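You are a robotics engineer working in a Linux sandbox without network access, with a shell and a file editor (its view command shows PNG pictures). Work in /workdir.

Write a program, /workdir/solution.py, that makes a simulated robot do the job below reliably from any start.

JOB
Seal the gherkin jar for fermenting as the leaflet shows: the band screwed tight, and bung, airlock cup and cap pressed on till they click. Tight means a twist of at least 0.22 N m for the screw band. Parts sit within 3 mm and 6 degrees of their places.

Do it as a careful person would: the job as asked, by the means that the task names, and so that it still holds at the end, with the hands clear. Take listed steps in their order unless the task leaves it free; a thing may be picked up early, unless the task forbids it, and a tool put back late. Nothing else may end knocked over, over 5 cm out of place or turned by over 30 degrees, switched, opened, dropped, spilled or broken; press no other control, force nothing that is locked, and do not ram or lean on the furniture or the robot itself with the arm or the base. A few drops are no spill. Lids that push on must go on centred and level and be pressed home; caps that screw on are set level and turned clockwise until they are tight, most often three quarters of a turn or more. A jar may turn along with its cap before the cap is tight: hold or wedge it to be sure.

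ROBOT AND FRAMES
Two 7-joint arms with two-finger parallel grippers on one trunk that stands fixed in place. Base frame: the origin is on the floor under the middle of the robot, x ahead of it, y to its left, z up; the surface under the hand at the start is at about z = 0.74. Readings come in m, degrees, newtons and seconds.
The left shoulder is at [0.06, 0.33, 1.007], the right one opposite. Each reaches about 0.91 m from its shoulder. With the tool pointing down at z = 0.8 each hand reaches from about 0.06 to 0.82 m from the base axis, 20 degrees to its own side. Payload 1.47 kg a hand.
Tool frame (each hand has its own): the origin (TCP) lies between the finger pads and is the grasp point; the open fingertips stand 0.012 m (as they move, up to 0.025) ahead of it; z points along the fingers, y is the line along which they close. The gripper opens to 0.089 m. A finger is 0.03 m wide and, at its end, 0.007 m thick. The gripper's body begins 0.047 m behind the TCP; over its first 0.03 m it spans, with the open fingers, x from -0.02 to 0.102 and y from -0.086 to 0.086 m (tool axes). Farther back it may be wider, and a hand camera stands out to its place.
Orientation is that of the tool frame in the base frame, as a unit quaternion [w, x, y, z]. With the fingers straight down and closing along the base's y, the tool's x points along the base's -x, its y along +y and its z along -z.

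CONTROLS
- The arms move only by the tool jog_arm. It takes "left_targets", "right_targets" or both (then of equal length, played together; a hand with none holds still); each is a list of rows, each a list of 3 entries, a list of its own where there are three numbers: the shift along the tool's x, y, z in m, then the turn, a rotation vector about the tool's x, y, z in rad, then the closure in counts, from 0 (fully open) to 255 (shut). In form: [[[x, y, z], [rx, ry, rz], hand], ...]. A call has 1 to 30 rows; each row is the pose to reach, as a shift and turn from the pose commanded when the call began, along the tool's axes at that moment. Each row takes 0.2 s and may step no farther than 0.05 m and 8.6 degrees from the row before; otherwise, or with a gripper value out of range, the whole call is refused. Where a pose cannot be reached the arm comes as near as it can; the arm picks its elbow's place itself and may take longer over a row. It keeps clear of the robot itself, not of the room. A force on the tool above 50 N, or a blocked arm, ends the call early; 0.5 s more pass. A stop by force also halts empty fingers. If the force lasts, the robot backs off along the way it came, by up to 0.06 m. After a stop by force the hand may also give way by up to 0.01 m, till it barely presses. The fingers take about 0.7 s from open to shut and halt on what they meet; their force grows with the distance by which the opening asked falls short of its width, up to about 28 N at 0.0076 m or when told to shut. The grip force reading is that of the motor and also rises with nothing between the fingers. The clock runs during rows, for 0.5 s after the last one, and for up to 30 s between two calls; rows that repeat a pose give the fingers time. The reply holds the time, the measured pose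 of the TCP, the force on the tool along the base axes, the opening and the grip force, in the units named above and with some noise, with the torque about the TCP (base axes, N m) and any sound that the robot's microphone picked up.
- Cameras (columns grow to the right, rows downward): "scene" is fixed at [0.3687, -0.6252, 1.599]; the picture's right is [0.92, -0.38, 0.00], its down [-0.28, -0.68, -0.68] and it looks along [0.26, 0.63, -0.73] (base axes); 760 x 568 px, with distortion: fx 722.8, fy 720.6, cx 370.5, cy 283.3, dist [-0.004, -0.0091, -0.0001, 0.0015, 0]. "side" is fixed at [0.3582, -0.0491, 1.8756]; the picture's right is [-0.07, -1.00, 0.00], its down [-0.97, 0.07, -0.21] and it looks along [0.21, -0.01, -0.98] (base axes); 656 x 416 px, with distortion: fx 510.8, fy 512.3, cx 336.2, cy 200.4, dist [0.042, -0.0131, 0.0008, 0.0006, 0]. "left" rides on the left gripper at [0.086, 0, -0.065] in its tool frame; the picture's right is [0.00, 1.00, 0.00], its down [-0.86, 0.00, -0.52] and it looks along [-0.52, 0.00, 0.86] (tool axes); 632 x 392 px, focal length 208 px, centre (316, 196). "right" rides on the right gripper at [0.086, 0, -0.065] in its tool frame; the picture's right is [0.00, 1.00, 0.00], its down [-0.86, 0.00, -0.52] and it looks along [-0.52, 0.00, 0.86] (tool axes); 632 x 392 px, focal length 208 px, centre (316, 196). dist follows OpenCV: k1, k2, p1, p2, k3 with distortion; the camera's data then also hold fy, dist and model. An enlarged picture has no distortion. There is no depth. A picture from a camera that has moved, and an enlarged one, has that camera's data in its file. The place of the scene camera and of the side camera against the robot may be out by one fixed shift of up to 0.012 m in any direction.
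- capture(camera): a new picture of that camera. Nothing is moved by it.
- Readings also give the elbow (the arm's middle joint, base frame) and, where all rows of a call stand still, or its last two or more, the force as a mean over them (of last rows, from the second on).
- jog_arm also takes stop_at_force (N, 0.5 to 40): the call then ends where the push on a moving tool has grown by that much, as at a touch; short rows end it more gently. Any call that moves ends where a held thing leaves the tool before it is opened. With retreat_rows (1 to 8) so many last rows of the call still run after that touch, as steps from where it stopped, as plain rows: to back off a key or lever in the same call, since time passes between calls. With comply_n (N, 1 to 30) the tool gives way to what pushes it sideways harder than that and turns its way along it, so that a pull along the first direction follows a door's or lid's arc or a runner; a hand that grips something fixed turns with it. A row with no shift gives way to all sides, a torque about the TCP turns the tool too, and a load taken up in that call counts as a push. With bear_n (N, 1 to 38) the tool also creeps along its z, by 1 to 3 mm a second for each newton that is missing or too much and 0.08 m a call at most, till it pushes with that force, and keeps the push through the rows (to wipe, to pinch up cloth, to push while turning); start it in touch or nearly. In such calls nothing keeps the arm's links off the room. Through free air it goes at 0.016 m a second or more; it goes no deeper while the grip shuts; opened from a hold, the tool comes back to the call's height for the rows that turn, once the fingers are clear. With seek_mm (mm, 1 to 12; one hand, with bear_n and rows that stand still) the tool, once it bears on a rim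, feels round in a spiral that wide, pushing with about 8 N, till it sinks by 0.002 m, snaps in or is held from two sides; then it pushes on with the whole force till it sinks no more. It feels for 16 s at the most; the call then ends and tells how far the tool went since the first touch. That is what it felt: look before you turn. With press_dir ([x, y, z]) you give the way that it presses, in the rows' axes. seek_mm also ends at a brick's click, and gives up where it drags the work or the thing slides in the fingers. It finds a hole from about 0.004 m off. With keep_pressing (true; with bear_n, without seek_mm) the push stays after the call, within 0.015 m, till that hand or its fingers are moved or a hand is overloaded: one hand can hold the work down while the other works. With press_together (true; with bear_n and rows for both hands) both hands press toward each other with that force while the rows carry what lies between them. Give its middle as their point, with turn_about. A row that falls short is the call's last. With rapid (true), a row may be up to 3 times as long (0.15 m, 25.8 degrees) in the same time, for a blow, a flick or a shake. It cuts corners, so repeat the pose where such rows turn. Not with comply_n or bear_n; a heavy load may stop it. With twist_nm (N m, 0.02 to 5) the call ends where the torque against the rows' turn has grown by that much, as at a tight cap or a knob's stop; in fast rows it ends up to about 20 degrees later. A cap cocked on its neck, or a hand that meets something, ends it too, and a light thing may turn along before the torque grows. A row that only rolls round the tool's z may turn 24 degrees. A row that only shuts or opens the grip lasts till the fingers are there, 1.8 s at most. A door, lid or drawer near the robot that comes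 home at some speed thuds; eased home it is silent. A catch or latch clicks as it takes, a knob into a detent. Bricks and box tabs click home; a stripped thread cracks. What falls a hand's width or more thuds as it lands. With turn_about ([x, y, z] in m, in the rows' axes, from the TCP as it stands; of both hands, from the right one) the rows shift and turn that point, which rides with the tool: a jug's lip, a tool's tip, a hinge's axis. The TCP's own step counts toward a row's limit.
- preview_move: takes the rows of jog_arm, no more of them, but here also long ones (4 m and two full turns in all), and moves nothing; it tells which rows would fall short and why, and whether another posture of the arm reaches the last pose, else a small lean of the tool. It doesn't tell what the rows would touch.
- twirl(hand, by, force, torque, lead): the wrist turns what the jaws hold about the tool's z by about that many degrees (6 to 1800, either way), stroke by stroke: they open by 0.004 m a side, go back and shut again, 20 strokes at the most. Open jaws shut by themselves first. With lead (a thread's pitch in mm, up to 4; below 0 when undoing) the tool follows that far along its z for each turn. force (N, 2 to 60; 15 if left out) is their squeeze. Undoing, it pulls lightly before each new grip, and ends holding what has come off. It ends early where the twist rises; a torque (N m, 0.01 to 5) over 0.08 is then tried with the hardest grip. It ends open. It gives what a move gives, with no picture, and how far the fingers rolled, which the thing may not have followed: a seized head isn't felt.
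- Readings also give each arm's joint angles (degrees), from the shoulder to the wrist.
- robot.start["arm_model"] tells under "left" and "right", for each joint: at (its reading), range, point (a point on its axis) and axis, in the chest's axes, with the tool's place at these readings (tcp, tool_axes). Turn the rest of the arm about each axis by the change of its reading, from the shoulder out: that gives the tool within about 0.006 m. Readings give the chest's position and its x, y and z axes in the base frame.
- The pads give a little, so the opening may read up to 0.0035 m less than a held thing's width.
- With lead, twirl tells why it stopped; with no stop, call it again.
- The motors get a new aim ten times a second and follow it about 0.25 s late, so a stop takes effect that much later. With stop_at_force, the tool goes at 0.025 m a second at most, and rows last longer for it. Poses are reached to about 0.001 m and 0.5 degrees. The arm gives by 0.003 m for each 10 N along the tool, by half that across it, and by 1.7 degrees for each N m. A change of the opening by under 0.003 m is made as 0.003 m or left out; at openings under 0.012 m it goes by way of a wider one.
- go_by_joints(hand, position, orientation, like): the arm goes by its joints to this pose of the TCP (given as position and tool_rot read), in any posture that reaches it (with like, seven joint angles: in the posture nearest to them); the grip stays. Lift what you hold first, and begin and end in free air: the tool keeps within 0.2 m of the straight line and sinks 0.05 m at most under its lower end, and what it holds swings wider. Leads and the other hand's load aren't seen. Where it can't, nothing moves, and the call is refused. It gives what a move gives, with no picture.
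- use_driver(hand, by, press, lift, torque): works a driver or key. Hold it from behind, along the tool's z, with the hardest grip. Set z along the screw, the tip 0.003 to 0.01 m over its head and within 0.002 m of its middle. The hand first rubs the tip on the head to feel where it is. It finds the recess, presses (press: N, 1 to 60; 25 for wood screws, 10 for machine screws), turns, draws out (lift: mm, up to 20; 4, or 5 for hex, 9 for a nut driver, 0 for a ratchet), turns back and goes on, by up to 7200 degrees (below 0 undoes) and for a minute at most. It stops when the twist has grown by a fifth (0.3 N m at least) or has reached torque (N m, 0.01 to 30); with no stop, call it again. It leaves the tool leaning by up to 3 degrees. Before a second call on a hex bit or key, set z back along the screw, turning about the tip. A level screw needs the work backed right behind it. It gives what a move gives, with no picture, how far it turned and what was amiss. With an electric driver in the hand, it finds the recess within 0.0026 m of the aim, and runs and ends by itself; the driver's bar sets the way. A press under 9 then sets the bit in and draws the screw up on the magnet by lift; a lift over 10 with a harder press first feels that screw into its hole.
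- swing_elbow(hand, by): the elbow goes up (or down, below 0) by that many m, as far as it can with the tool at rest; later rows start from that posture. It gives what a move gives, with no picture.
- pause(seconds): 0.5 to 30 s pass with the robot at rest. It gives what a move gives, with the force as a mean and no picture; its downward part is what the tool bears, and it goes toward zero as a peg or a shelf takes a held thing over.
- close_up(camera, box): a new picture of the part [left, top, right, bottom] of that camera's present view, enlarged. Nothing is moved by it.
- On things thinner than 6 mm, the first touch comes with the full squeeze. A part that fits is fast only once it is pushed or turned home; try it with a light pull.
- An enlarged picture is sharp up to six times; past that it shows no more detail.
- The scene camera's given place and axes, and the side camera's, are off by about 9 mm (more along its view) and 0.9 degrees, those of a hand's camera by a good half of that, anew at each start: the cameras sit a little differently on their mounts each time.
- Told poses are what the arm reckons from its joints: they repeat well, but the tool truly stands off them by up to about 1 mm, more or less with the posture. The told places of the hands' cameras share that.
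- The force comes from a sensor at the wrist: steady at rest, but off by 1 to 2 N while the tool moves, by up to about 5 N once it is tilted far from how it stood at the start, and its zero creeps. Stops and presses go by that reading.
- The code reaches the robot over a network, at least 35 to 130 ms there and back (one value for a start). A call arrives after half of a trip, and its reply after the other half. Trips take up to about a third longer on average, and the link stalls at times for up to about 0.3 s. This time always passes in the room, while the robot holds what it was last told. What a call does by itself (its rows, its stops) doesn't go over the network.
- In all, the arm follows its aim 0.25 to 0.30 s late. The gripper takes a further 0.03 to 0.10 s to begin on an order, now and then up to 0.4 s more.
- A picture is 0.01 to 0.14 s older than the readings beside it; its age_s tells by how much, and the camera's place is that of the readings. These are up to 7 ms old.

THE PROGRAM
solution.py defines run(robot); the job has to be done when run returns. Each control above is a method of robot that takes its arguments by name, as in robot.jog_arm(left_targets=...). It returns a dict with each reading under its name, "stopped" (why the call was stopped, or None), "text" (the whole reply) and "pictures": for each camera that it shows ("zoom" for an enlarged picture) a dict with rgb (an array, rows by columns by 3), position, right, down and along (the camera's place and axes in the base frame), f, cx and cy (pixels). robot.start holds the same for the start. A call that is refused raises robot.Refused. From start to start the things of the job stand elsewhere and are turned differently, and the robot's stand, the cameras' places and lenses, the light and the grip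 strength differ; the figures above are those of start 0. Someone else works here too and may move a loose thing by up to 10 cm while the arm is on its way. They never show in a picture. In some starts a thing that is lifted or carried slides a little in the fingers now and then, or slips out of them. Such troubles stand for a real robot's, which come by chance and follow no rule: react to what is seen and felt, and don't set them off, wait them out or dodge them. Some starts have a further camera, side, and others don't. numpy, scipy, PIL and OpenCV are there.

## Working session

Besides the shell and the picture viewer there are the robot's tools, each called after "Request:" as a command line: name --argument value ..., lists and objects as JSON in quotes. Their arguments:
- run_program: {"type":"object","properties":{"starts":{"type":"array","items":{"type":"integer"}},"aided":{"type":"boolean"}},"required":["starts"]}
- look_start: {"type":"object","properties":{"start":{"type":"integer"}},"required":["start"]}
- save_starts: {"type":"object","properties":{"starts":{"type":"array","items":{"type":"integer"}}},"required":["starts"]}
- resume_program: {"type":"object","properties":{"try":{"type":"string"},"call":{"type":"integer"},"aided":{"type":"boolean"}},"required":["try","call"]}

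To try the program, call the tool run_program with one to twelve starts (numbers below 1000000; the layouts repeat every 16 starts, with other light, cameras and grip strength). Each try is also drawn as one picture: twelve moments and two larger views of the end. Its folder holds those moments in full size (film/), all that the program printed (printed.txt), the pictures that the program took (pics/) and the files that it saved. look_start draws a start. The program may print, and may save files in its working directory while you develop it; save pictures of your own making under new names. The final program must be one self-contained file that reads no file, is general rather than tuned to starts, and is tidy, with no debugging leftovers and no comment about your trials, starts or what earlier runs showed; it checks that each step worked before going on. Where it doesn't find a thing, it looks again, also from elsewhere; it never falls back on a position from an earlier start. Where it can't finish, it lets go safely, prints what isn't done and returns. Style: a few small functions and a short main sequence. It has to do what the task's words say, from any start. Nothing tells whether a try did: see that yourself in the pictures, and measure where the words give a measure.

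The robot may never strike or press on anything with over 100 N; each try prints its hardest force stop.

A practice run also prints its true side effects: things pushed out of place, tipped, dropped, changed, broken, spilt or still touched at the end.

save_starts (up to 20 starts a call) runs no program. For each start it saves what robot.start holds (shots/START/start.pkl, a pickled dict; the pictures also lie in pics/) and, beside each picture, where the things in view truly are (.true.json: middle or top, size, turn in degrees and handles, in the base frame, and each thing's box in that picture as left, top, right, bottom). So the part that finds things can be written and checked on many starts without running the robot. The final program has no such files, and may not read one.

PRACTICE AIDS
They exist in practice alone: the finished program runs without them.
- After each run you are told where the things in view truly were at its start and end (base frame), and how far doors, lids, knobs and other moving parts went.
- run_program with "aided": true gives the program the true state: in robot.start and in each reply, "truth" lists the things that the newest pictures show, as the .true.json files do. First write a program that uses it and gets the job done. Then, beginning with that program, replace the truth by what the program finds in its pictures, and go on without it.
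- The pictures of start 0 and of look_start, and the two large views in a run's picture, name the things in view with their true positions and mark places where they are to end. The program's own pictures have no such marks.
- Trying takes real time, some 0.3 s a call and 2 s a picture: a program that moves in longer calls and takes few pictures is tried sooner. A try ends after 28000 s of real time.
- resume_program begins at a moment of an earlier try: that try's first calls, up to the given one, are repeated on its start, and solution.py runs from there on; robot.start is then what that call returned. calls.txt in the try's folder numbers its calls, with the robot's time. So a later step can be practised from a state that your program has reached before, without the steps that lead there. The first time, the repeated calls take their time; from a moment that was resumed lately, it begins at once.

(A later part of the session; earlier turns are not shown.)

```bash
cd /workdir && cat src/c_arm.py src/d_scene.py
```

```text
# ---------------------------------------------------------------- moving an arm

DOWN = turn(np.pi * X)
ARM_LENGTH = 0.638  # the most that is asked from shoulder to wrist
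ELBOW_UP = [0, -25, 0, 125, 0, 80, 0]

# Edges of a finger that its hand's camera sees: both ends in mm (y from the pad, z from the tip), points.
FINGER_EDGES = [((-11, 0.2, -1.3), (9, 0.2, -1.24), 10), ((-14.9, 0.2, -33), (-14.88, 0.2, -6), 14),
                ((15.9, 7.1, -11), (15.9, 7.1, -5), 4), ((14.2, 3, -0.67), (14.2, 6, -0.67), 4),
                ((8, 14.03, -28), (8, 13.85, -15), 6)]


class Trouble(Exception):
    """A step went wrong; the message says how."""


class Arm:
    def __init__(self, robot, side):
        self.robot, self.side = robot, side
        self.sign = 1 if side == "left" else -1
        self.shoulder = np.array([0.06, 0.33 * self.sign, 1.007])
        self.rest = shift([0.35, 0.43 * self.sign, 1.08]) @ DOWN
        self.mount, self.closure, self.clicks = CAMERA_MOUNT, 0, 0
        self.read(robot.pause(seconds=0.5))

    def read(self, reply):
        position, rotation, self.force, self.torque, self.gap = (
            np.array(reply[f"{self.side}_{key}"]) for key in ("position", "tool_rot", "wrist_force", "ft_torque", "finger_gap"))
        self.pose = shift(position) @ turn(Rotation.from_quat(np.roll(rotation, -1)).as_rotvec())
        self.text, self.stopped = reply["text"], reply["stopped"]
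        self.clicks += len(re.findall("heard.*(snap|click)", self.text))

    def rows(self, poses):
        """Poses as rows for this hand, reckoned from where it now stands."""
        steps = [inverse(self.pose) @ pose for pose in poses]
        return {f"{self.side}_targets": [[origin(step).tolist(), turn_vector(step).tolist(), self.closure] for step in steps]}

    def jog(self, poses, **options):
        self.read(self.robot.jog_arm(**self.rows(poses), **options))

    def bearing(self, point):
        return np.arctan2(point[1] - self.shoulder[1], point[0] - self.shoulder[0])

    def facing(self, point):
        """The frame at that point with x away from the shoulder and z up."""
        return shift(point) @ turn(self.bearing(point) * Z)

    def lean_and_twist(self, pose):
        """The tool's lean from straight down, and its twist from where the last joint reads zero."""
        lean, bearing = swing(-Z, axis(pose)), self.bearing(origin(pose))
        ahead = turn(-lean)[:3, :3] @ pose[:3, 0]
        return lean, (np.arctan2(ahead[1], ahead[0]) - bearing + np.pi) % (2 * np.pi) - np.pi, bearing

    def wrist(self, pose):
        flange = origin(pose) - 0.247 * axis(pose)
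        return flange - 0.076 * unit(np.cross(axis(pose), np.cross(flange - self.shoulder, axis(pose))))

    def spans(self, pose):
        return norm(self.wrist(pose) - self.shoulder) < ARM_LENGTH

    def leaned(self, pose):
        """The pose, with the tool leaning outward as much as the arm needs to get there."""
        across = np.cross(unit((origin(pose) - self.shoulder) * [1, 1, 0]), Z)
        poses = [turn(lean * DEG * across, origin(pose)) @ pose for lean in range(0, 61, 3)]
        return next(filter(self.spans, poses), poses[-1])

    def path(self, start, end, step=0.04):
        """Poses from one to the other, turning the way round that the wrist allows."""
        ends = []
        for pose in (start, end):
            lean, twist, bearing = self.lean_and_twist(pose)
            ends.append(np.r_[origin(pose), lean, twist + bearing])
        change = ends[1] - ends[0]
        count = int(max(norm(change[:3]) / step, (norm(change[3:6]) + abs(change[6])) / 0.145)) + 1
        return [shift(v[:3]) @ turn(v[3:6]) @ turn(v[6] * Z) @ DOWN for v in np.linspace(*ends, count + 1)[1:]]

    def route(self, stops, step=0.04):
        return [pose for start, end in zip(stops, stops[1:]) for pose in self.path(start, end, step)]

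    def can_move(self, *targets):
        poses = self.route([self.pose, *targets])
        stops = [k for k, pose in enumerate(poses) if any(np.allclose(pose, target, atol=1e-5) for target in targets)]
        chosen = np.union1d(stops, np.linspace(0, len(poses) - 1, 30 - len(stops)).astype(int))
        return "every row is in reach" in self.robot.preview_move(**self.rows([poses[k] for k in chosen]))["text"]

    def move(self, *targets, step=0.04):
        """Go through free air by way of these poses."""
        poses = self.route([self.pose, *targets], step)
        for first in range(0, len(poses), 30):
            self.jog(poses[first:first + 30])
            if self.stopped or "out of reach" in self.text:
                raise Trouble(f"the {self.side} arm fell short ({self.stopped or 'out of reach'})")

    def settle(self, target):
        """Go to a pose and take out what error is left."""
        for _ in range(4):
            self.move(target, step=0.02)
            if norm(origin(self.pose) - origin(target)) < 0.25 * MM:
                return

    def touch(self, target, force=3, step=3 * MM):
        """Creep toward a pose; tells whether something was met on the way."""
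        self.jog(self.path(self.pose, target, max(step, norm(origin(target) - origin(self.pose)) / 29)), stop_at_force=force)
        return self.stopped is not None

    def press(self, force, rows=10, **options):
        """Push straight down, then ease off."""
        down = (-Z @ self.pose[:3, :3]).tolist()
        self.jog([self.pose] * rows, bear_n=force, press_dir=down, **options)
        if not self.stopped:
            self.jog([self.pose] * 6, bear_n=1, press_dir=down)

    def grip(self, gap):
        self.closure = int(np.clip(round((89.8 - gap / MM) / 0.355), 0, 255))
        self.jog([self.pose] * 2)

    def home(self):
        orientation = np.roll(Rotation.from_matrix(self.rest[:3, :3]).as_quat(), 1)
        self.read(self.robot.go_by_joints(hand=self.side, position=origin(self.rest).tolist(),
                                          orientation=orientation.tolist(), like=ELBOW_UP))

    def park(self):
        if norm(origin(self.pose) - origin(self.rest)) > 0.01:
            self.move(self.rest)
            self.home()

    def picture(self, box=None):
        if box is None:
            picture = self.robot.capture(camera=self.side)["pictures"][self.side]
        else:
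            picture = self.robot.close_up(camera=self.side, box=[float(edge) for edge in box])["pictures"]["zoom"]
        camera = Rotation.from_matrix(np.c_[picture["right"], picture["down"], picture["along"]])
        hand = shift(origin(self.pose)) @ turn(camera.as_rotvec()) @ turn(-turn_vector(CAMERA_MOUNT))
        return View(picture, hand, self.mount, float(self.gap))

    def look(self, point, radius):
        """An enlarged view of the ball of that radius about the point."""
        x, y, depth = apply(inverse(self.pose @ self.mount), point)
        half = FRAME / 2 * np.clip(2 * FOCAL * radius * norm([x, y, depth]) / depth ** 2 / FRAME[1], 1 / 5, 1)
        centre = np.clip(FRAME / 2 + FOCAL * np.array([x, y]) / depth, half, FRAME - half)
        return self.picture([*(centre - half), *(centre + half)])

    def calibrate(self):
        """Find how the hand's camera sits on its mount, from its view of the fingers against the table."""
        for place in ([0.37, 0.3, 1.05], [0.35, 0.4, 1.0], [0.4, 0.2, 1.05]):
            self.move(shift(np.multiply(place, [1, self.sign, 1])) @ DOWN @ turn(48 * DEG * Y))
            views = []
            for gap in (17, 37, 58, 90):
                self.grip(gap * MM)
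                views.append(self.picture([180, 190, 452, 359]).from_hand())
            start, = scan(finger_model, views, [np.eye(4)], lattice(*[span(17 * MM, MM)] * 3), MM, 1)
            fit = refine(finger_model, views, start, widths=(6, 6, 4, 4, 3, 2, 1.5, 1, 1, 1))
            if fit.share > 0.75:
                self.mount = inverse(fit.pose) @ self.mount
                return
        raise Trouble(f"the {self.side} camera doesn't show the fingers")


def finger_model(view, pose):
    points, tangents = [], []
    for (first, last, count), mirror in product(FINGER_EDGES, ([1, 1, 1], [1, -1, 1])):
        points.extend((np.linspace(first, last, count) * MM + [0, view.gap / 2, fingertip(view.gap)]) * mirror)
        tangents.extend([unit(np.subtract(last, first)) * mirror] * count)
    return apply(pose, points), tangents @ pose[:3, :3].T


# ---------------------------------------------------------------- what is where

PEGS = [(0.035, -0.13, 0.016), (0.035, -0.23, 0.007), (-0.07, -0.13, 0.007)]  # their tops, from the board's middle
BEARINGS = [(-35, 35, -85, 85, -60, 60, 0, -120, 120), (-100, 10, 100, -20, 60, -60)]
SURE, LIKELY = 0.53, 0.42  # share of its edges that proves a part anywhere, and where it is expected

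# Mean and spread of log(red / green), log(green / blue) and log(brightness), taking the board as grey.
COLOURS = {
    "jar": [(0, 0.52, -0.94), (0.08, 0.15, 0.3)],
    "weight": [(-0.25, -0.17, -0.33), (0.1, 0.08, 0.3)],
    "seal": [(0.95, 0.2, -0.5), (0.3, 0.18, 0.4)],
    "lid": [(0.05, -0.02, 0.37), (0.06, 0.06, 0.14)],
    "band": [(0.3, 0.68, -0.4), (0.12, 0.16, 0.45)],
    "bung": [(0.06, 0, -1.35), (0.1, 0.1, 0.35)],
    "cup": [(-0.09, -0.13, -0.17), (0.05, 0.05, 0.25)],
    "bell": [(0.38, 1.2, -0.5), (0.15, 0.25, 0.5)],
    "cap": [(0.98, 0.06, -0.37), (0.3, 0.18, 0.4)],
}


class Scene:
    """The arms, and the poses of the things as they were last seen."""

    def __init__(self, robot):
        self.arms = [Arm(robot, "right"), Arm(robot, "left")]
        self.board = self.leaflet = self.carried = None
        self.poses, self.stack, self.overviews = {}, ["jar"], []

    def arms_for(self, point):
        return sorted(self.arms, key=lambda arm: norm(point - arm.shoulder))

    def seat(self, name):
        return self.poses["jar"] @ shift(Z * KINDS[name].seat * MM)

    def centre_on(self, point):
        """Take the jar to stand upright on the board under this point."""
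        self.poses["jar"] = shift([*point[:2], BOARD])

    def group(self, name):
        """The part, and those that are looked for together with it."""
        if name == "jar":
            return [part for part in self.stack if part != "weight"]
        return [name, "band"] if name == "lid" and "band" in self.stack else [name]

    def top(self):
        return BOARD + max(KINDS[name].seat * MM + size(name)[1] for name in self.stack)

    def from_leaflet(self, points):
        return box_distance(apply(inverse(self.leaflet), points), (-0.155, -0.22, -0.3), (0.16, 0.22, 0.006))

    def from_things(self, points, but=None):
        """How far points are from the things that stand on the table and the board."""
        on_board = apply(inverse(self.board), points)
        pegs = [box_distance(on_board - peg, (-0.011, -0.011, -0.02), (0.011, 0.011, 0)) for peg in PEGS]
        parts = [part_distance(name, apply(inverse(self.seat(name)), points)) if name in self.stack
                 else part_distance(name, apply(inverse(pose), points)) - 3 * MM
                 for name, pose in self.poses.items() if name not in (self.stack if but == "jar" else [but])]
        return np.min([*pegs, *parts, self.from_leaflet(points)], 0)

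    def from_all(self, points, but=None):
        board = box_distance(apply(inverse(self.board), points), (-0.133, -0.303, -1), (0.133, 0.303, 0))
        return np.min([self.from_things(points, but), board, points[..., 2] - TABLE], 0)

    def use(self, arm):
        """Make room for this arm."""
        for other in self.arms:
            if other is not arm:
                other.park()


def look_around(scene):
    """Take wide views of the table from both hands."""
    scene.overviews = []
    for arm in scene.arms:
        scene.use(arm)
        for x, y in ((0.5, 0.1), (0.68, 0.28), (0.46, 0.32)):
            arm.move(shift([x, y * arm.sign, 1.07]) @ DOWN @ turn(40 * DEG * Y))
            scene.overviews.append(arm.picture())


def find_sheet(views, length, width, guess):
    model = sheet_model(length, width)
    poses = [turn(yaw * Z, origin(guess)) @ guess for yaw in span(20 * DEG, 2 * DEG)]
    start, = scan(model, views, poses, lattice(span(0.2, 0.008), span(0.5, 0.008), [0]), 0.008, 1)
    return refine(model, views, start, UPRIGHT, widths=(6, 4, 3, 2, 1.5, 1, 1)).pose


def colours_at(view, points):
    return cv2.remap(view.rgb, view.project(points).astype(np.float32), None, cv2.INTER_LINEAR)


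def likely_places(scene, name):
    """Where the wide views show the colour of a part, the likeliest first."""
    xs, ys = span(0.33, 0.003), span(0.57, 0.003)
    grid = apply(scene.board, lattice(xs, ys, [0.055 if name == "jar" else 0.008])).reshape(len(xs), len(ys), 3)
    board = apply(scene.board, lattice(span(0.12, 0.01), span(0.29, 0.01), [0]))[None]
    mean, spread = COLOURS[name]
    likeness = np.zeros(grid.shape[:2])
    for view in scene.overviews:
        grey = np.median(colours_at(view, board)[view.shows(board)], 0)
        tint = np.log((colours_at(view, grid) / grey + 0.05) / 1.05) @ [[1, 0, 1 / 3], [-1, 1, 1 / 3], [0, -1, 1 / 3]]
        likeness += np.exp(-norm((tint - mean) / spread) ** 2 / 2) * view.shows(grid)
    likeness = ndimage.gaussian_filter(likeness * (scene.from_leaflet(grid) > 0), 0.8 * size(name)[0] / 0.003)
    peaks = (likeness == ndimage.maximum_filter(likeness, 9)) & (likeness > 0.15 * likeness.max())
    taken = [middle(other, pose) for other, pose in scene.poses.items() if other not in scene.stack]
    places = grid[peaks][np.argsort(-likeness[peaks])]
    return [place for place in places if all(norm((place - point)[:2]) > 0.025 for point in taken)][:4]


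def view_pair(scene, name, point, bearings):
    """Two enlarged views of a place from above, from the first bearings that nothing stands in the way of."""
    arm = scene.arms_for(point)[0]
    scene.use(arm)
    facing = arm.facing([*point[:2], max(1.06, point[2] + 0.12)])
    tool = DOWN @ turn(40 * DEG * Y)
    poses = [arm.leaned(facing @ shift(apply(turn(bearing * DEG * Z), -0.15 * X)) @ tool) for bearing in bearings]
    poses.sort(key=lambda pose: not arm.spans(pose) or scene.from_things(
        np.linspace(point, origin(pose @ arm.mount), 40)[4:], name).min() < size(name)[0])
    views = []
    for pose in poses[:2]:
        arm.move(pose)
        views.append(arm.look(point, extent(name) + 0.02))
    return views


def ways_to_lie(name, point):
    """Poses of a part with its widest place at a point, for all directions of its axis."""
    widest = np.mean([z for r, z in PROFILES[name] if r * MM >= size(name)[0]]) * MM
    poses = []
    for tilt in np.arange(0, 21, 5) * DEG if name == "jar" else np.arange(0, 181, 15) * DEG:
        for bearing in np.linspace(0, 2 * np.pi, int(np.sin(tilt) * max(24, extent(name) / 1.4 / MM)) + 1, endpoint=False):
            poses.append(shift(point) @ turn(bearing * Z) @ turn(tilt * Y) @ shift(-Z * widest))
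    return poses


def inspect(scene, name, point, bearings):
    views = view_pair(scene, name, point, bearings)
    shifts = lattice(span(0.018, 0.003), span(0.018, 0.003), span(0.018, 0.003))
    rough = fit_part(scene.group(name), views, ways_to_lie(name, point), shifts, keep=8, blur=1.5 * MM)
    return fit_near(scene.group(name), views, rough.pose)


def find(scene, name):
    """Measure a part's pose: where it was, else where the wide views hint, else after a new look around."""
    known = scene.poses.pop(name, None)
    if known is not None:
        views = view_pair(scene, name, middle(name, known), BEARINGS[0])
        fit = fit_near(scene.group(name), views, known)
        if fit.share > SURE:
            scene.poses[name] = fit.pose
            return
        look_around(scene)
    for bearings in BEARINGS:
        for place in likely_places(scene, name):
            fit = inspect(scene, name, place, bearings)
            if fit.share > SURE:
                scene.poses[name] = fit.pose
                return
        look_around(scene)
    raise Trouble(f"the {name} is nowhere to be seen")


def survey(scene):
    for arm in scene.arms:
        arm.home()
    for arm in scene.arms:
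        arm.calibrate()
    look_around(scene)
    scene.board = find_sheet(scene.overviews, 0.26, 0.6, shift([0.66, 0, BOARD]))
    scene.leaflet = find_sheet(scene.overviews, 0.297, 0.42, shift([0.9, 0, 0.874]) @ turn(-60 * DEG * Y))
    for name in ("jar", "cap", "bell", "bung", "cup", "weight", "seal", "band", "lid"):
        find(scene, name)
```

```bash
cd /workdir && cat src/e_plan.py src/f_steps.py
```

```text
# ---------------------------------------------------------------- choosing a grasp

HOVER = 0.045
SPINS = [turn(spin * Z) for spin in np.arange(0, 360, 10) * DEG]


@dataclass
class Plan:
    name: str
    arm: Arm
    hold: np.ndarray  # the part's pose in the tool frame
    take: np.ndarray  # the tool's pose where it takes the part
    put: np.ndarray  # the tool's pose where it leaves it


def open_gap(name):
    return (KINDS[name].width + 11) * MM


@lru_cache(None)
def grasps(name):
    """Ways to pinch a part: (cost, degrees between tool and part's axis, tool's pose in the part's frame)."""
    kind, (radius, _) = KINDS[name], size(name)
    line = lattice([0], [0], np.arange(kind.low, kind.high, 0.25) * MM)
    tip, found = fingertip(kind.width * MM), []
    for pitch, from_below in [*product(range(0, 121, 10), [False]), *product(range(0, 81, 10), [True])]:
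        reaches = {*(np.interp(pitch, [0, 15, 45, 90], [-15.5, -8, most - 9, most]) * MM for most in (4.5, 9)),
                   min(radius - 2.5 * MM, 15.5 * MM) - 31 * MM * max(np.cos(pitch * DEG), 0)}
        depths = [depth for depth in (5, 6.5, 8, 9.5, 12, 14, 17, 20, 24, 30, 40) if depth < kind.high - kind.low + 9]
        for reach, depth, camera_side in product(reaches, depths, (0, np.pi) if pitch or kind.aside else (0,)):
            end = shift(Z * kind.low * MM) @ DOWN if from_below else shift(Z * kind.high * MM)
            corner = end @ shift([reach, kind.aside * MM, -depth * MM]) @ DOWN @ turn(pitch * DEG * Y)
            hand = corner @ shift([15.5 * MM, 0, -tip]) @ turn(camera_side * Z)
            x, _, z = apply(inverse(hand), line).T
            held = (abs(x) < 14.5 * MM) & (z < tip - 1.3 * MM) & (z > tip - 37 * MM)
            if held.sum() >= 14 and part_distance(name, apply(hand, hand_points(open_gap(name))[0])).min() > 0.9 * MM:
                cost = 3 * max(16 - held.sum() / 4, 0) + abs(x[held].mean()) / MM + depth / 10 + bool(camera_side) * pitch
                found.append((cost, 180 - pitch if from_below else pitch, hand))
    return found


def backed(hand, distance=HOVER):
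    """The hand drawn back as straight up as its fingers can slide off a part."""
    return shift(distance * unit(Z - hand[2, 1] * hand[:3, 1])) @ hand


def aloft(scene, arm, hand):
    """The pose over this one from which the hand can travel over everything."""
    hover = backed(hand)
    return arm.leaned(raised(hover, max(scene.top() + 0.1 - hover[2, 3], 0)))


def room(scene, arm, name, hands, gap, coarse=1):
    """For each pose of the hand, how far it and the forearm stay from everything but the named part."""
    points, margins = hand_points(gap, coarse)
    wrists = np.array([arm.wrist(hand) for hand in hands])[:, None]
    forearms = wrists + unit(arm.shoulder - wrists) * np.array([[-0.06], [0], [0.06], [0.12]])
    points = np.concatenate([[apply(hand, np.r_[points, [-0.2 * Z]]) for hand in hands], forearms], 1)
    return (scene.from_all(points, name) - np.r_[margins, 0.055, [0.07] * 4]).min(1)


def approach(scene, arm, name, pose, grasp, gap, margin):
    """The best way round the part's axis to hold it at that pose, or None."""
    hands = [hand for hand in (pose @ spin @ grasp for spin in SPINS)
             if axis(hand)[2] < 0.2 and abs(hand[2, 1]) < 0.8 and hand[1, 3] * arm.sign > -0.25
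             and abs(arm.lean_and_twist(hand)[1]) < 150 * DEG and arm.spans(backed(hand))]
    if not hands:
        return None
    rooms = room(scene, arm, name, hands, gap, coarse=5)
    costs = [abs(arm.lean_and_twist(hand)[1]) + 4 * angle(axis(hand), -Z) + 10 * max(norm(arm.wrist(hand) - arm.shoulder), 0.55)
             - 200 * min(scene.from_things(apply(hand, hand_points(gap, 5)[0]), name).min(), 0.02) for hand in hands]
    for hand in [hands[k] for k in np.argsort(costs) if rooms[k] > margin]:
        way = [hand, *arm.route([hand, backed(hand), aloft(scene, arm, hand)], step=0.02)]
        if arm.spans(way[-1]) and all(room(scene, arm, name, [step], gap)[0] > margin for step in way):
            return hand
    return None


def plan_move(scene, name, goal, lean=180, drop=0):
    """Find an arm and a grasp that take a part from where it lies to the goal, or None."""
    pose = scene.poses[name]
    tilts = np.array([angle(axis(pose), Z), angle(axis(goal), Z)]) / DEG

    def effort(grasp):
        leans = abs(grasp[1] - tilts)
        return grasp[0] + 3 * max(leans[0] - 35, 0) + leans[1]

    usable = [grasp for grasp in grasps(name) if abs(grasp[1] - tilts[0]) < 65 and abs(grasp[1] - tilts[1]) < lean + 1]
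    for (_, _, grasp), arm in product(sorted(usable, key=effort), scene.arms_for(origin(goal))):
        take = approach(scene, arm, name, pose, grasp, open_gap(name), 1.4 * MM)
        put = take is not None and approach(scene, arm, name, raised(goal, drop), grasp, KINDS[name].width * MM, 0.5 * MM)
        if isinstance(put, np.ndarray):
            stops = [aloft(scene, arm, take), take, aloft(scene, arm, take), aloft(scene, arm, put), put]
            scene.use(arm)
            if arm.can_move(*stops):
                return Plan(name, arm, inverse(grasp), take, raised(put, -drop))
    return None


# ---------------------------------------------------------------- taking and leaving a part

def sight(scene, arm, name, pose, level=False):
    """Measure a part from two places near the hand's present one."""
    hand = arm.pose
    spots = [hand @ shift(step) for step in (-0.05 * Y, 0.05 * Y, 0.05 * X, -0.03 * X, 0 * X)]
    spots = [arm.leaned(raised(spot, max(hand[2, 3] - spot[2, 3], 0))) for spot in spots]
    spots = [spot for spot in spots if room(scene, arm, None, arm.path(hand, spot, 0.02), round(float(arm.gap), 3)).min() > 3 * MM]
    views = []
    for spot in spots[:2] or [hand]:
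        arm.move(hand, spot)
        views.append(arm.look(middle(name, pose), extent(name) + 0.01))
    arm.move(hand)
    fit = fit_near(scene.group(name), views, pose, level)
    if fit.share < LIKELY:
        raise Trouble(f"the {name} isn't where it should be")
    return fit.pose


def grasp(scene, plan):
    """Look at the part from close by, and close the fingers on it."""
    name, arm, kind = plan.name, plan.arm, KINDS[plan.name]
    scene.use(arm)
    arm.grip(open_gap(name))
    arm.move(aloft(scene, arm, plan.take), backed(plan.take))
    pose = plan.take @ plan.hold
    seen = scene.poses[name] = sight(scene, arm, name, pose)
    plan.take = shift(middle(name, seen) - middle(name, pose)) @ turn(swing(axis(pose), axis(seen)), middle(name, pose)) @ plan.take
    arm.settle(backed(plan.take, 0.03))
    if arm.touch(plan.take):
        raise Trouble(f"the fingers met something on their way to the {name}")
    arm.grip((kind.width - kind.squeeze) * MM)


def check_hold(plan):
    """Measure how the part sits in the fingers."""
    name, arm = plan.name, plan.arm
    view = arm.look(middle(name, arm.pose @ plan.hold), extent(name) + 0.012).from_hand()
    poses = [turn(pitch * Y, 0.02 * Z) @ plan.hold for pitch in span(20 * DEG, 4 * DEG)]
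    # The seal can swivel in its pinch. The bung is squashed, so its size doesn't tell how far away it is.
    free = {"seal": [0, 1, 2, 3, 4, 5], "bung": [2, 4]}.get(name, [0, 2, 4])
    shifts = lattice(span(0.006 * (0 in free), 0.001), [0], span(0.006, 0.001))
    fit = fit_part([name], [view], poses, shifts, free=np.eye(6)[free])
    if fit.share < LIKELY:
        raise Trouble(f"the {name} isn't in the fingers")
    plan.hold = fit.pose


def take(scene, plan):
    grasp(scene, plan)
    scene.carried = plan
    plan.arm.move(backed(plan.arm.pose), step=0.01)
    check_hold(plan)
    plan.arm.move(aloft(scene, plan.arm, plan.take))


def aim(plan, goal):
    """The tool's pose nearest to the planned one that has the held part at the goal."""
    hand = turn(swing(axis(plan.put @ plan.hold), axis(goal))) @ plan.put
    return shift(origin(goal) - origin(hand @ plan.hold)) @ hand


def let_go(scene, plan):
    name, arm, hand = plan.name, plan.arm, plan.arm.pose
    arm.grip((KINDS[name].width + (2.5 if name == "weight" else 8)) * MM)
    scene.poses[name], scene.carried = hand @ plan.hold, None
    arm.move(backed(hand), step=0.01)


def set_down(scene, plan, hand):
    """Carry the held part to this pose of the tool and leave it there."""
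    arm = plan.arm
    arm.move(aloft(scene, arm, hand), backed(hand), raised(hand, 0.015))
    arm.touch(raised(hand, -0.004), step=2 * MM)
    let_go(scene, plan)
    arm.move(aloft(scene, arm, hand))


# ---------------------------------------------------------------- bringing things within reach

def shoulder_distances(scene, points):
    """Level distances to the nearer and to the farther shoulder."""
    return np.sort([norm((points - arm.shoulder)[..., :2]) for arm in scene.arms], 0)


def jar_is_handy(scene):
    jar = scene.poses["jar"]
    near, far = shoulder_distances(scene, origin(jar))
    return near < 0.65 and far < 0.8 and angle(axis(jar), Z) < 5 * DEG and abs(jar[2, 3] - BOARD) < 0.007


def jar_spots(scene):
    """Places on the board that are handy for the jar, best first, and how far it has to be lifted on the way."""
    start = origin(scene.poses["jar"]) * [1, 1, 0] + BOARD * Z
    spots = apply(scene.board, lattice(span(0.07, 0.01), span(0.24, 0.01), [0]))
    near, far = shoulder_distances(scene, spots)
    free = scene.from_things(np.linspace(start, spots, 25) + 0.008 * Z, "jar") - size("jar")[0]
    blocked = free.min(0) < np.minimum(free[0] - MM, 0.005)
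    loose = np.reshape([middle(name, pose) for name, pose in scene.poses.items() if name not in scene.stack], (-1, 3))
    wanted = np.interp(shoulder_distances(scene, loose)[0], [0.55, 0.75], [0.1, 0.17])
    crowding = np.maximum(wanted - norm(spots[:, None] - loose), 0).sum(1)
    costs = 0.3 * norm(spots - start) + 0.6 * np.maximum(far - 0.65, 0) + 2 * crowding + 0.15 * blocked
    good = (near < 0.64) & (far < 0.78) & (free[-1] > 0.008)
    return [(spots[k], 0.055 if blocked[k] else 0.004) for k in np.argsort(costs) if good[k]]


def move_jar(scene):
    """Stand the jar within reach of both hands, and out of the way of the loose parts."""
    jar, sag = scene.poses["jar"], 0.006
    sunk = BOARD - jar[2, 3] + size("jar")[0] * norm(axis(jar)[:2])
    for spot, lift in jar_spots(scene)[:24:4]:
        if jar_is_handy(scene) and norm(spot - origin(jar)) < 0.015:
            break
        if plan := plan_move(scene, "jar", shift(spot), KINDS["jar"].lean):
            grasp(scene, plan)
            plan.arm.move(raised(plan.take, lift + sunk + sag), raised(plan.put, lift + sag), step=0.005)
            plan.arm.move(plan.put, step=0.002)
            let_go(scene, plan)
            scene.poses["jar"] = sight(scene, plan.arm, "jar", shift(spot))
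            plan.arm.move(aloft(scene, plan.arm, plan.put))
            break
    if not jar_is_handy(scene):
        raise Trouble("the jar isn't within reach")
    scene.centre_on(mouth("jar", scene.poses["jar"]))


def free_spots(scene, name):
    """A few level places with room around them, near to both arms."""
    spots = lattice(0.55 + span(0.1, 0.01), span(0.3, 0.01), [0])
    edge = box_distance(apply(inverse(scene.board), spots), (-0.13, -0.3, -9), (0.13, 0.3, 9))
    spots[:, 2] = np.where(edge < 0, BOARD, TABLE)
    free = np.minimum(scene.from_things(spots + 0.01 * Z, name) - 0.015, abs(edge)) - extent(name)
    from_jar = norm((spots - origin(scene.poses["jar"]))[:, :2])
    costs = np.maximum(shoulder_distances(scene, spots)[1], 0.6) - 2 * np.minimum(free, 0.03) - 2 * np.minimum(from_jar, 0.17)
    chosen = []
    for k in np.argsort(costs):
        if free[k] > 0.003 and all(norm(spots[k] - spot) > 0.07 for spot in chosen):
            chosen.append(spots[k])
    return chosen[:3]


def plan_fitting(scene, name):
    return plan_move(scene, name, scene.seat(name), KINDS[name].lean, KINDS[name].drop * MM)


def plan_staging(scene, name, moves):
    """Plan a move to a free spot from which the part can be fitted after at most so many moves in all."""
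    for spot in free_spots(scene, name):
        on_side = shift(size(name)[0] * Z) @ turn(90 * DEG * Y) @ shift(-size(name)[1] / 2 * Z)
        lying = [shift(spot) @ turn(bearing * DEG * Z) @ on_side for bearing in (0, 45, -45, 90, -90, 135, -135, 180)]
        for goal in lying if name == "cup" or moves > 1 else [shift(spot)]:
            then = copy(scene)
            then.poses = scene.poses | {name: goal}
            plan = plan_move(scene, name, goal)
            if plan and (plan_staging(then, name, moves - 1) if moves > 1 else plan_fitting(then, name)):
                return plan
    return None


def fetch(scene, name):
    """Take a part so that it can be fitted; if need be, first set it down another way and take it anew."""
    for _ in range(4):
        if plan := plan_fitting(scene, name):
            take(scene, plan)
            return plan
        plan = plan_staging(scene, name, 1) or plan_staging(scene, name, 2)
        if not plan:
            break
        goal = plan.put @ plan.hold
        take(scene, plan)
        set_down(scene, plan, aim(plan, goal))
        find(scene, name)
    raise Trouble(f"no hand can take the {name} as it lies")
```

```bash
cd /workdir && cat src/g_fit.py; cat mk.sh; cat dev/dbg.py; cat dev/x0.py; cat dev/sub.py
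```

```text
# ---------------------------------------------------------------- fitting a part

GOES_ON = {"weight": "jar", "seal": "jar", "lid": "seal", "band": "lid", "bung": "lid", "cup": "bung", "bell": "cup", "cap": "cup"}
PRESSES = {"seal": (0.036, 15), "bung": (0.008, 38), "cup": (0.018, 38), "cap": (0.014, 38)}  # opening, force
TIGHT = 0.33


def measure_stack(scene, arm, name):
    """Measure a part on the jar, and the jar's place by it."""
    scene.poses[name] = sight(scene, arm, name, scene.seat(name), level=name != "cup")
    scene.centre_on(mouth(name, scene.poses[name]))


def put_on(scene, plan):
    """Carry the held part over the jar, lower it into its place and let go."""
    name, arm, kind = plan.name, plan.arm, KINDS[plan.name]
    clear = scene.top() - BOARD - kind.seat * MM + 0.006
    arm.move(aloft(scene, arm, plan.put), arm.leaned(raised(plan.put, clear + 0.035)))
    measure_stack(scene, arm, GOES_ON[name])
    check_hold(plan)
    home = aim(plan, scene.seat(name))
    arm.settle(raised(home, clear))
    arm.touch(raised(home, (kind.drop - 2) * MM), force=2, step=MM)
    if name in ("lid", "band", "bung", "cup", "cap") and arm.pose[2, 3] - home[2, 3] > (kind.proud - 2) * MM:
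        arm.press(10, rows=2, seek_mm=4)
    if arm.pose[2, 3] - home[2, 3] > max(kind.proud, kind.drop + 3) * MM:
        raise Trouble(f"the {name} doesn't go into its place")
    if name not in ("weight", "seal", "bell"):
        scene.centre_on(origin(arm.pose @ plan.hold))
    let_go(scene, plan)


def is_on(scene, name):
    """Whether the part was last seen in its place, if perhaps not yet pressed or screwed home."""
    off = inverse(scene.seat(name)) @ scene.poses[name]
    return norm(off[:2, 3]) < 0.005 and abs(off[2, 3]) < KINDS[name].proud * MM and angle(axis(off), Z) < 10 * DEG


def hand_over_jar(scene, height, gap):
    """Bring the nearer hand upright over the jar; gives it and its pose with the fingertips at that height."""
    point = origin(scene.poses["jar"]) + (height + fingertip(gap)) * Z
    arm = scene.arms_for(point)[0]
    hand = arm.facing(point) @ DOWN
    scene.use(arm)
    arm.move(aloft(scene, arm, raised(arm.pose, -HOVER)), aloft(scene, arm, hand))
    arm.grip(gap)
    arm.settle(raised(hand, max(scene.top() - BOARD - height, 0) + 0.018))
    return arm, hand


def centre_seal(scene):
    """The seal is as wide as the neck, so closing the jaws on both, from two sides, centres it."""
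    arm, hand = hand_over_jar(scene, 0.142, 0.066)
    for twist in (45, -45):
        arm.touch(hand @ turn(twist * DEG * Z))
        arm.grip(0.051)
        arm.grip(0.066)
    scene.centre_on(origin(arm.pose))


def press_home(scene, name):
    gap, force = PRESSES[name]
    arm, hand = hand_over_jar(scene, KINDS[name].seat * MM + size(name)[1], gap)
    if not arm.touch(raised(hand, -0.005), step=2 * MM):
        raise Trouble(f"the {name} isn't under the fingertips")
    arm.press(force)
    arm.move(arm.leaned(backed(hand)))
    return arm


def hold_jar(scene, arm):
    """Grip the jar's shoulder from the side; gives the way back out."""
    hand = arm.facing(origin(scene.poses["jar"]) + 0.126 * Z) @ DOWN @ turn(90 * DEG * Y) @ shift(-0.003 * Z)
    way = [raised(hand, 0.008), raised(hand @ shift(-0.09 * Z), 0.008), raised(hand @ shift(-0.12 * Z), 0.1)]
    arm.grip(0.09)
    arm.move(way[2], way[1])
    if arm.touch(way[0], force=4):
        raise Trouble("the fingers met something on their way to the jar")
    arm.touch(hand, force=6)
    arm.grip(0.075)
    return way


def screw_band(scene):
    """One hand holds the jar while the other turns the band, stroke by stroke, till it is tight."""
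    arm, hand = hand_over_jar(scene, 0.145, 0.071)
    holder, = set(scene.arms) - {arm}
    start = holder.facing(origin(hand)) @ turn(50 * DEG * Z) @ DOWN
    arm.settle(raised(start, 0.03))
    if arm.touch(start):
        raise Trouble("the fingers met something on their way to the band")
    way_out = hold_jar(scene, holder)
    try:
        for stroke in range(12):
            arm.grip(0.05)
            arm.jog([arm.pose @ turn(5 * k * DEG * Z) @ shift(min(k, 4) * (stroke == 0) * MM * Z) for k in range(1, 21)], twist_nm=0.15)
            stiff = arm.stopped
            arm.grip(0.071)
            arm.move(shift(origin(arm.pose) - origin(start)) @ start)
            if stiff and tighten(arm):
                return arm
        raise Trouble("the band doesn't get tight")
    finally:
        holder.grip(0.09)
        holder.move(*way_out)
        holder.park()
        arm.move(backed(start), backed(hand))


def tighten(arm):
    """Turn on by single degrees; tells whether the twist came up to what is wanted."""
    slack, twist = arm.torque[2], 0
    arm.grip(0)
    for _ in range(15):
        arm.jog([arm.pose @ turn(DEG * Z)])
        twist = arm.torque[2] - slack
        if twist > TIGHT:
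            break
    arm.grip(0.071)
    return twist > TIGHT


def check_seat(scene, arm, name):
    seat = scene.seat(name)
    pose = scene.poses[name] = sight(scene, arm, name, seat)
    off = inverse(seat) @ pose
    if norm(off[:2, 3]) > 0.006 or abs(off[2, 3]) > 0.0035 or angle(axis(off), Z) > 6 * DEG:
        raise Trouble(f"the {name} isn't seated")


def fit_on(scene, name):
    if name == PARTS[0] or not jar_is_handy(scene):
        move_jar(scene)
    arm = None
    if not is_on(scene, name):
        plan = fetch(scene, name)
        put_on(scene, plan)
        arm = plan.arm
    scene.stack.append(name)
    if name == "seal":
        centre_seal(scene)
    if name == "band":
        arm = screw_band(scene)
    if name in PRESSES:
        arm = press_home(scene, name)
    if arm:
        check_seat(scene, arm, name)
        arm.move(aloft(scene, arm, raised(arm.pose, -HOVER)))


# ---------------------------------------------------------------- the job

def clear_hands(scene):
    """Put back what is still held, and draw both hands away."""
    for arm in scene.arms:
        if not scene.carried:
            arm.grip(arm.gap + 0.004)
        if arm.pose[2, 3] < scene.top() + 0.07:
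            arm.move(arm.leaned(backed(arm.pose)), aloft(scene, arm, arm.pose), step=0.02)
    plan, scene.carried = scene.carried, None
    if plan and plan.arm.gap > (KINDS[plan.name].width - KINDS[plan.name].squeeze + 2) * MM:
        set_down(scene, plan, plan.take)
    for arm in scene.arms:
        arm.park()


def keep_trying(scene, name):
    for attempt in range(6):
        try:
            if attempt:
                find(scene, "jar")
                find(scene, name)
            return fit_on(scene, name)
        except Trouble as trouble:
            print(f"{name}: {trouble}")
            clear_hands(scene)
            scene.stack = [part for part in scene.stack if part != name]
    raise Trouble(f"the {name} could not be fitted")


def run(robot):
    scene = Scene(robot)
    try:
        survey(scene)
        for name in PARTS:
            keep_trying(scene, name)
        clear_hands(scene)
        print("The jar is sealed.")
    except Trouble as trouble:
        print(f"Stopped: {trouble}. Not fitted: {', '.join(name for name in PARTS if name not in scene.stack)}.")
#!/bin/bash
cd /workdir; cat src/*.py ${1:+dev/x0.py dev/$1.py} dev/dbg.py > solution.py; python -m pyflakes solution.py 2>/dev/null | grep -v redefinition

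# ---- development only
import pickle,time,traceback
np.set_printoptions(precision=4,suppress=True,linewidth=170)
_out=open('out.txt','w');_print=print
def print(*a): _print(*a,file=_out,flush=True)
LOG=[];TAG=['']
NAMES={'gherkin jar':'jar','pickle weight':'weight','rubber jar seal':'seal','holed jar lid':'lid','screw band':'band','rubber bung':'bung','airlock cup':'cup','airlock bell':'bell','airlock cap':'cap'}
_pic=Arm.picture;_read=Arm.read
def _picture(s,box=None):
    v=_pic(s,box);v.n=len(LOG);LOG.append(dict(tag=TAG[0],side=s.side,pic=dict(rgb=v.rgb.astype(np.uint8),f=v.f,cx=v.centre[0]+.5,cy=v.centre[1]+.5),hand=v.hand,mount=s.mount,gap=v.gap));return v
def _rd(s,r): _read(s,r);s.reply=r
Arm.picture=_picture;Arm.read=_rd
def say(s,tag=''):
    print(f"{s.reply['t']:.0f}",tag,s.side[0],(origin(s.pose)*1e3).round(1),'F',s.force.round(1),'T',s.torque.round(3),'gap',s.gap,s.reply[s.side+'_gripper_force'],[l.split('; the commanded')[0].replace('the force on the tool changed by as much as was asked','touch') for l in s.text.split('\n') if not l.startswith(('left_','right_','chest','t:')) and 'joints allow' not in l])
def truth(robot):
    T={}
    for c in ('side','scene'):
        try: t=robot.capture(camera=c).get('truth') or []
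        except robot.Refused: continue
        T.update({NAMES[x['name']]:x for x in t if x['name'] in NAMES})
    return T
def tsay(robot,*names):
    T=truth(robot);print('   TRUE',[(n,T[n]['centre'],T[n]['yaw'],T[n]['tilt']) for n in names if n in T])
_fp=fit_part
def fit_part(names,views,poses,shifts,**k):
    name=names[0]
    import inspect as I
    t=time.process_time();f=_fp(names,views,poses,shifts,**k);who=I.stack()[1].function;who=I.stack()[2].function if who=='fit_near' else {'inspect':'rough'}.get(who,who)
    FITS.append(dict(name=names,who=who,views=[v.n for v in views],own=bool(np.allclose(views[0].hand,np.eye(4))),poses=poses,shifts=shifts,k=k,pose=f.pose,share=f.share))
    for v in views: LOG[v.n]['tag']=f'{who[:7]} {name} {f.share:.2f}';LOG[v.n]['fit']=(names,v.hand@inverse(v.hand)@f.pose if not FITS[-1]['own'] else LOG[v.n]['hand']@f.pose)
    if who=='rough': return f
    p0=poses[len(poses)//2];print(f'  #{views[0].n}',who,name,(middle(name,f.pose)*1e3).round(1),'d',((middle(name,f.pose)-middle(name,p0))*1e3).round(1),f'tilt {angle(axis(f.pose),Z)/DEG:.1f} da {angle(axis(f.pose),axis(p0))/DEG:.1f} sh {f.share:.2f} {time.process_time()-t:.1f}s');return f
FITS=[]
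_pm=plan_move
def plan_move(scene,name,goal,*a,**k):
    t=time.process_time();p=_pm(scene,name,goal,*a,**k)
    print('PLAN',name,origin(goal).round(3),p and f"{p.arm.side} pitch {180-angle(axis(p.hold),Z)/DEG:.0f} hold {(origin(p.hold)*1e3).round(1)} lean/twist {[(round(norm(l)/DEG),round(w/DEG)) for l,w,_ in map(p.arm.lean_and_twist,(p.take,p.put))]}",f'{time.process_time()-t:.1f}s');return p
def state(S): return dict(board=S.board,leaflet=S.leaflet,poses=dict(S.poses),stack=list(S.stack),mounts=[a.mount for a in S.arms],t=max(a.reply['t'] for a in S.arms))
STATES=[]
def restore(robot,run,i=-1):
    S=Scene(robot);d=pickle.load(open(f'/workdir/runs/{run}/fits.pkl','rb'))[1][i];S.board,S.leaflet,S.poses,S.stack=d['board'],d['leaflet'],d['poses'],d['stack']
    for a,m in zip(S.arms,d['mounts']): a.mount=m
    return S
_grip=Arm.grip
def _g(s,gap):
    _grip(s,gap)
    if s.gap>gap+.002 and gap!=.05: say(s,'grip')
Arm.grip=_g
def cnt(gap): return int(round((89.8-gap)/.355))
_run=run
def run(robot):
    try: _run(robot)
    except Exception: print(traceback.format_exc()[-700:]);_print(traceback.format_exc()[-150:])
    finally: pickle.dump(LOG,open('log.pkl','wb'));pickle.dump((FITS,STATES),open('fits.pkl','wb'))
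_jog=Arm.jog
def _j(s,poses,**o):
    _jog(s,poses,**o)
    if s.stopped or 'heard' in s.text or o.get('bear_n',0)>1:
        import inspect as I
        say(s,I.stack()[1].function+'<'+I.stack()[2].function+f' left {(s.pose[2,3]-poses[-1][2,3])*1e3:.1f}')
Arm.jog=_j
_ti=tighten
def tighten(arm):
    g=arm.grip;arm.grip=lambda gap:(gap and say(arm,'tight'),_grip(arm,gap));r=_ti(arm);del arm.grip;return r
_fo=fit_on
def fit_on(S,n):
    STATES.append(state(S));print('==',n,'state',len(STATES)-1,'t',STATES[-1]['t'])
    try: _fo(S,n)
    finally:
        if S.arms[0].robot.start.get('truth') is not None: tsay(S.arms[0].robot,n,'jar')
def leave(S,P,extra=.008):
    A=P.arm;A.grip(KINDS[P.name].width*MM+extra);say(A,'opened');S.stack.append(P.name);A.move(backed(A.pose,.03),step=.01);A.move(aloft(S,A,P.put));A.park();STATES.append(state(S));tsay(A.robot,*S.stack[-2:],'jar')
def bring(S,n):
    find(S,n);P=plan_move(S,n,S.seat(n),KINDS[n].lean,KINDS[n].drop*MM)
    try: take(S,P)
    except Trouble as e:
        print(e);P.arm.move(aloft(S,P.arm,P.take));return bring(S,n)
    say(P.arm,'taken');g=bring_over(S,P);say(P.arm,'hover');print('  goal',(origin(g)*1e3).round(1));return P,P.arm,g

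def watch(S,B,z):
    J=origin(S.poses['jar']);Rr=turn(-B.sign*65*DEG*Z)@DOWN@turn(90*DEG*Y);B.move(shift(np.array([*J[:2],z])-axis(Rr)*.14-Z*.07)@Rr)
    return lambda r=.045: B.look(np.array([*J[:2],z]),r)
def press(A,force,n=2,**k):
    A.jog([A.pose]*n,bear_n=force,press_dir=(-Z@A.pose[:3,:3]).tolist(),**k)
def hz(A,g): print('   above goal',((origin(A.pose)-origin(g))*1e3).round(1))
def sub(f,a,b):
    import glob
    f=glob.glob('/workdir/src/'+f+'*')[0] if '/' not in f else f
    s=open(f).read();assert s.count(a)==1,(f,a,s.count(a));open(f,'w').write(s.replace(a,b))
def cut(f,a,b,new):
    import glob
    f=glob.glob('/workdir/src/'+f+'*')[0] if '/' not in f else f
    s=open(f).read();i=s.index(a);j=s.index(b,i+1) if b else len(s);open(f,'w').write(s[:i]+new+s[j:])
```

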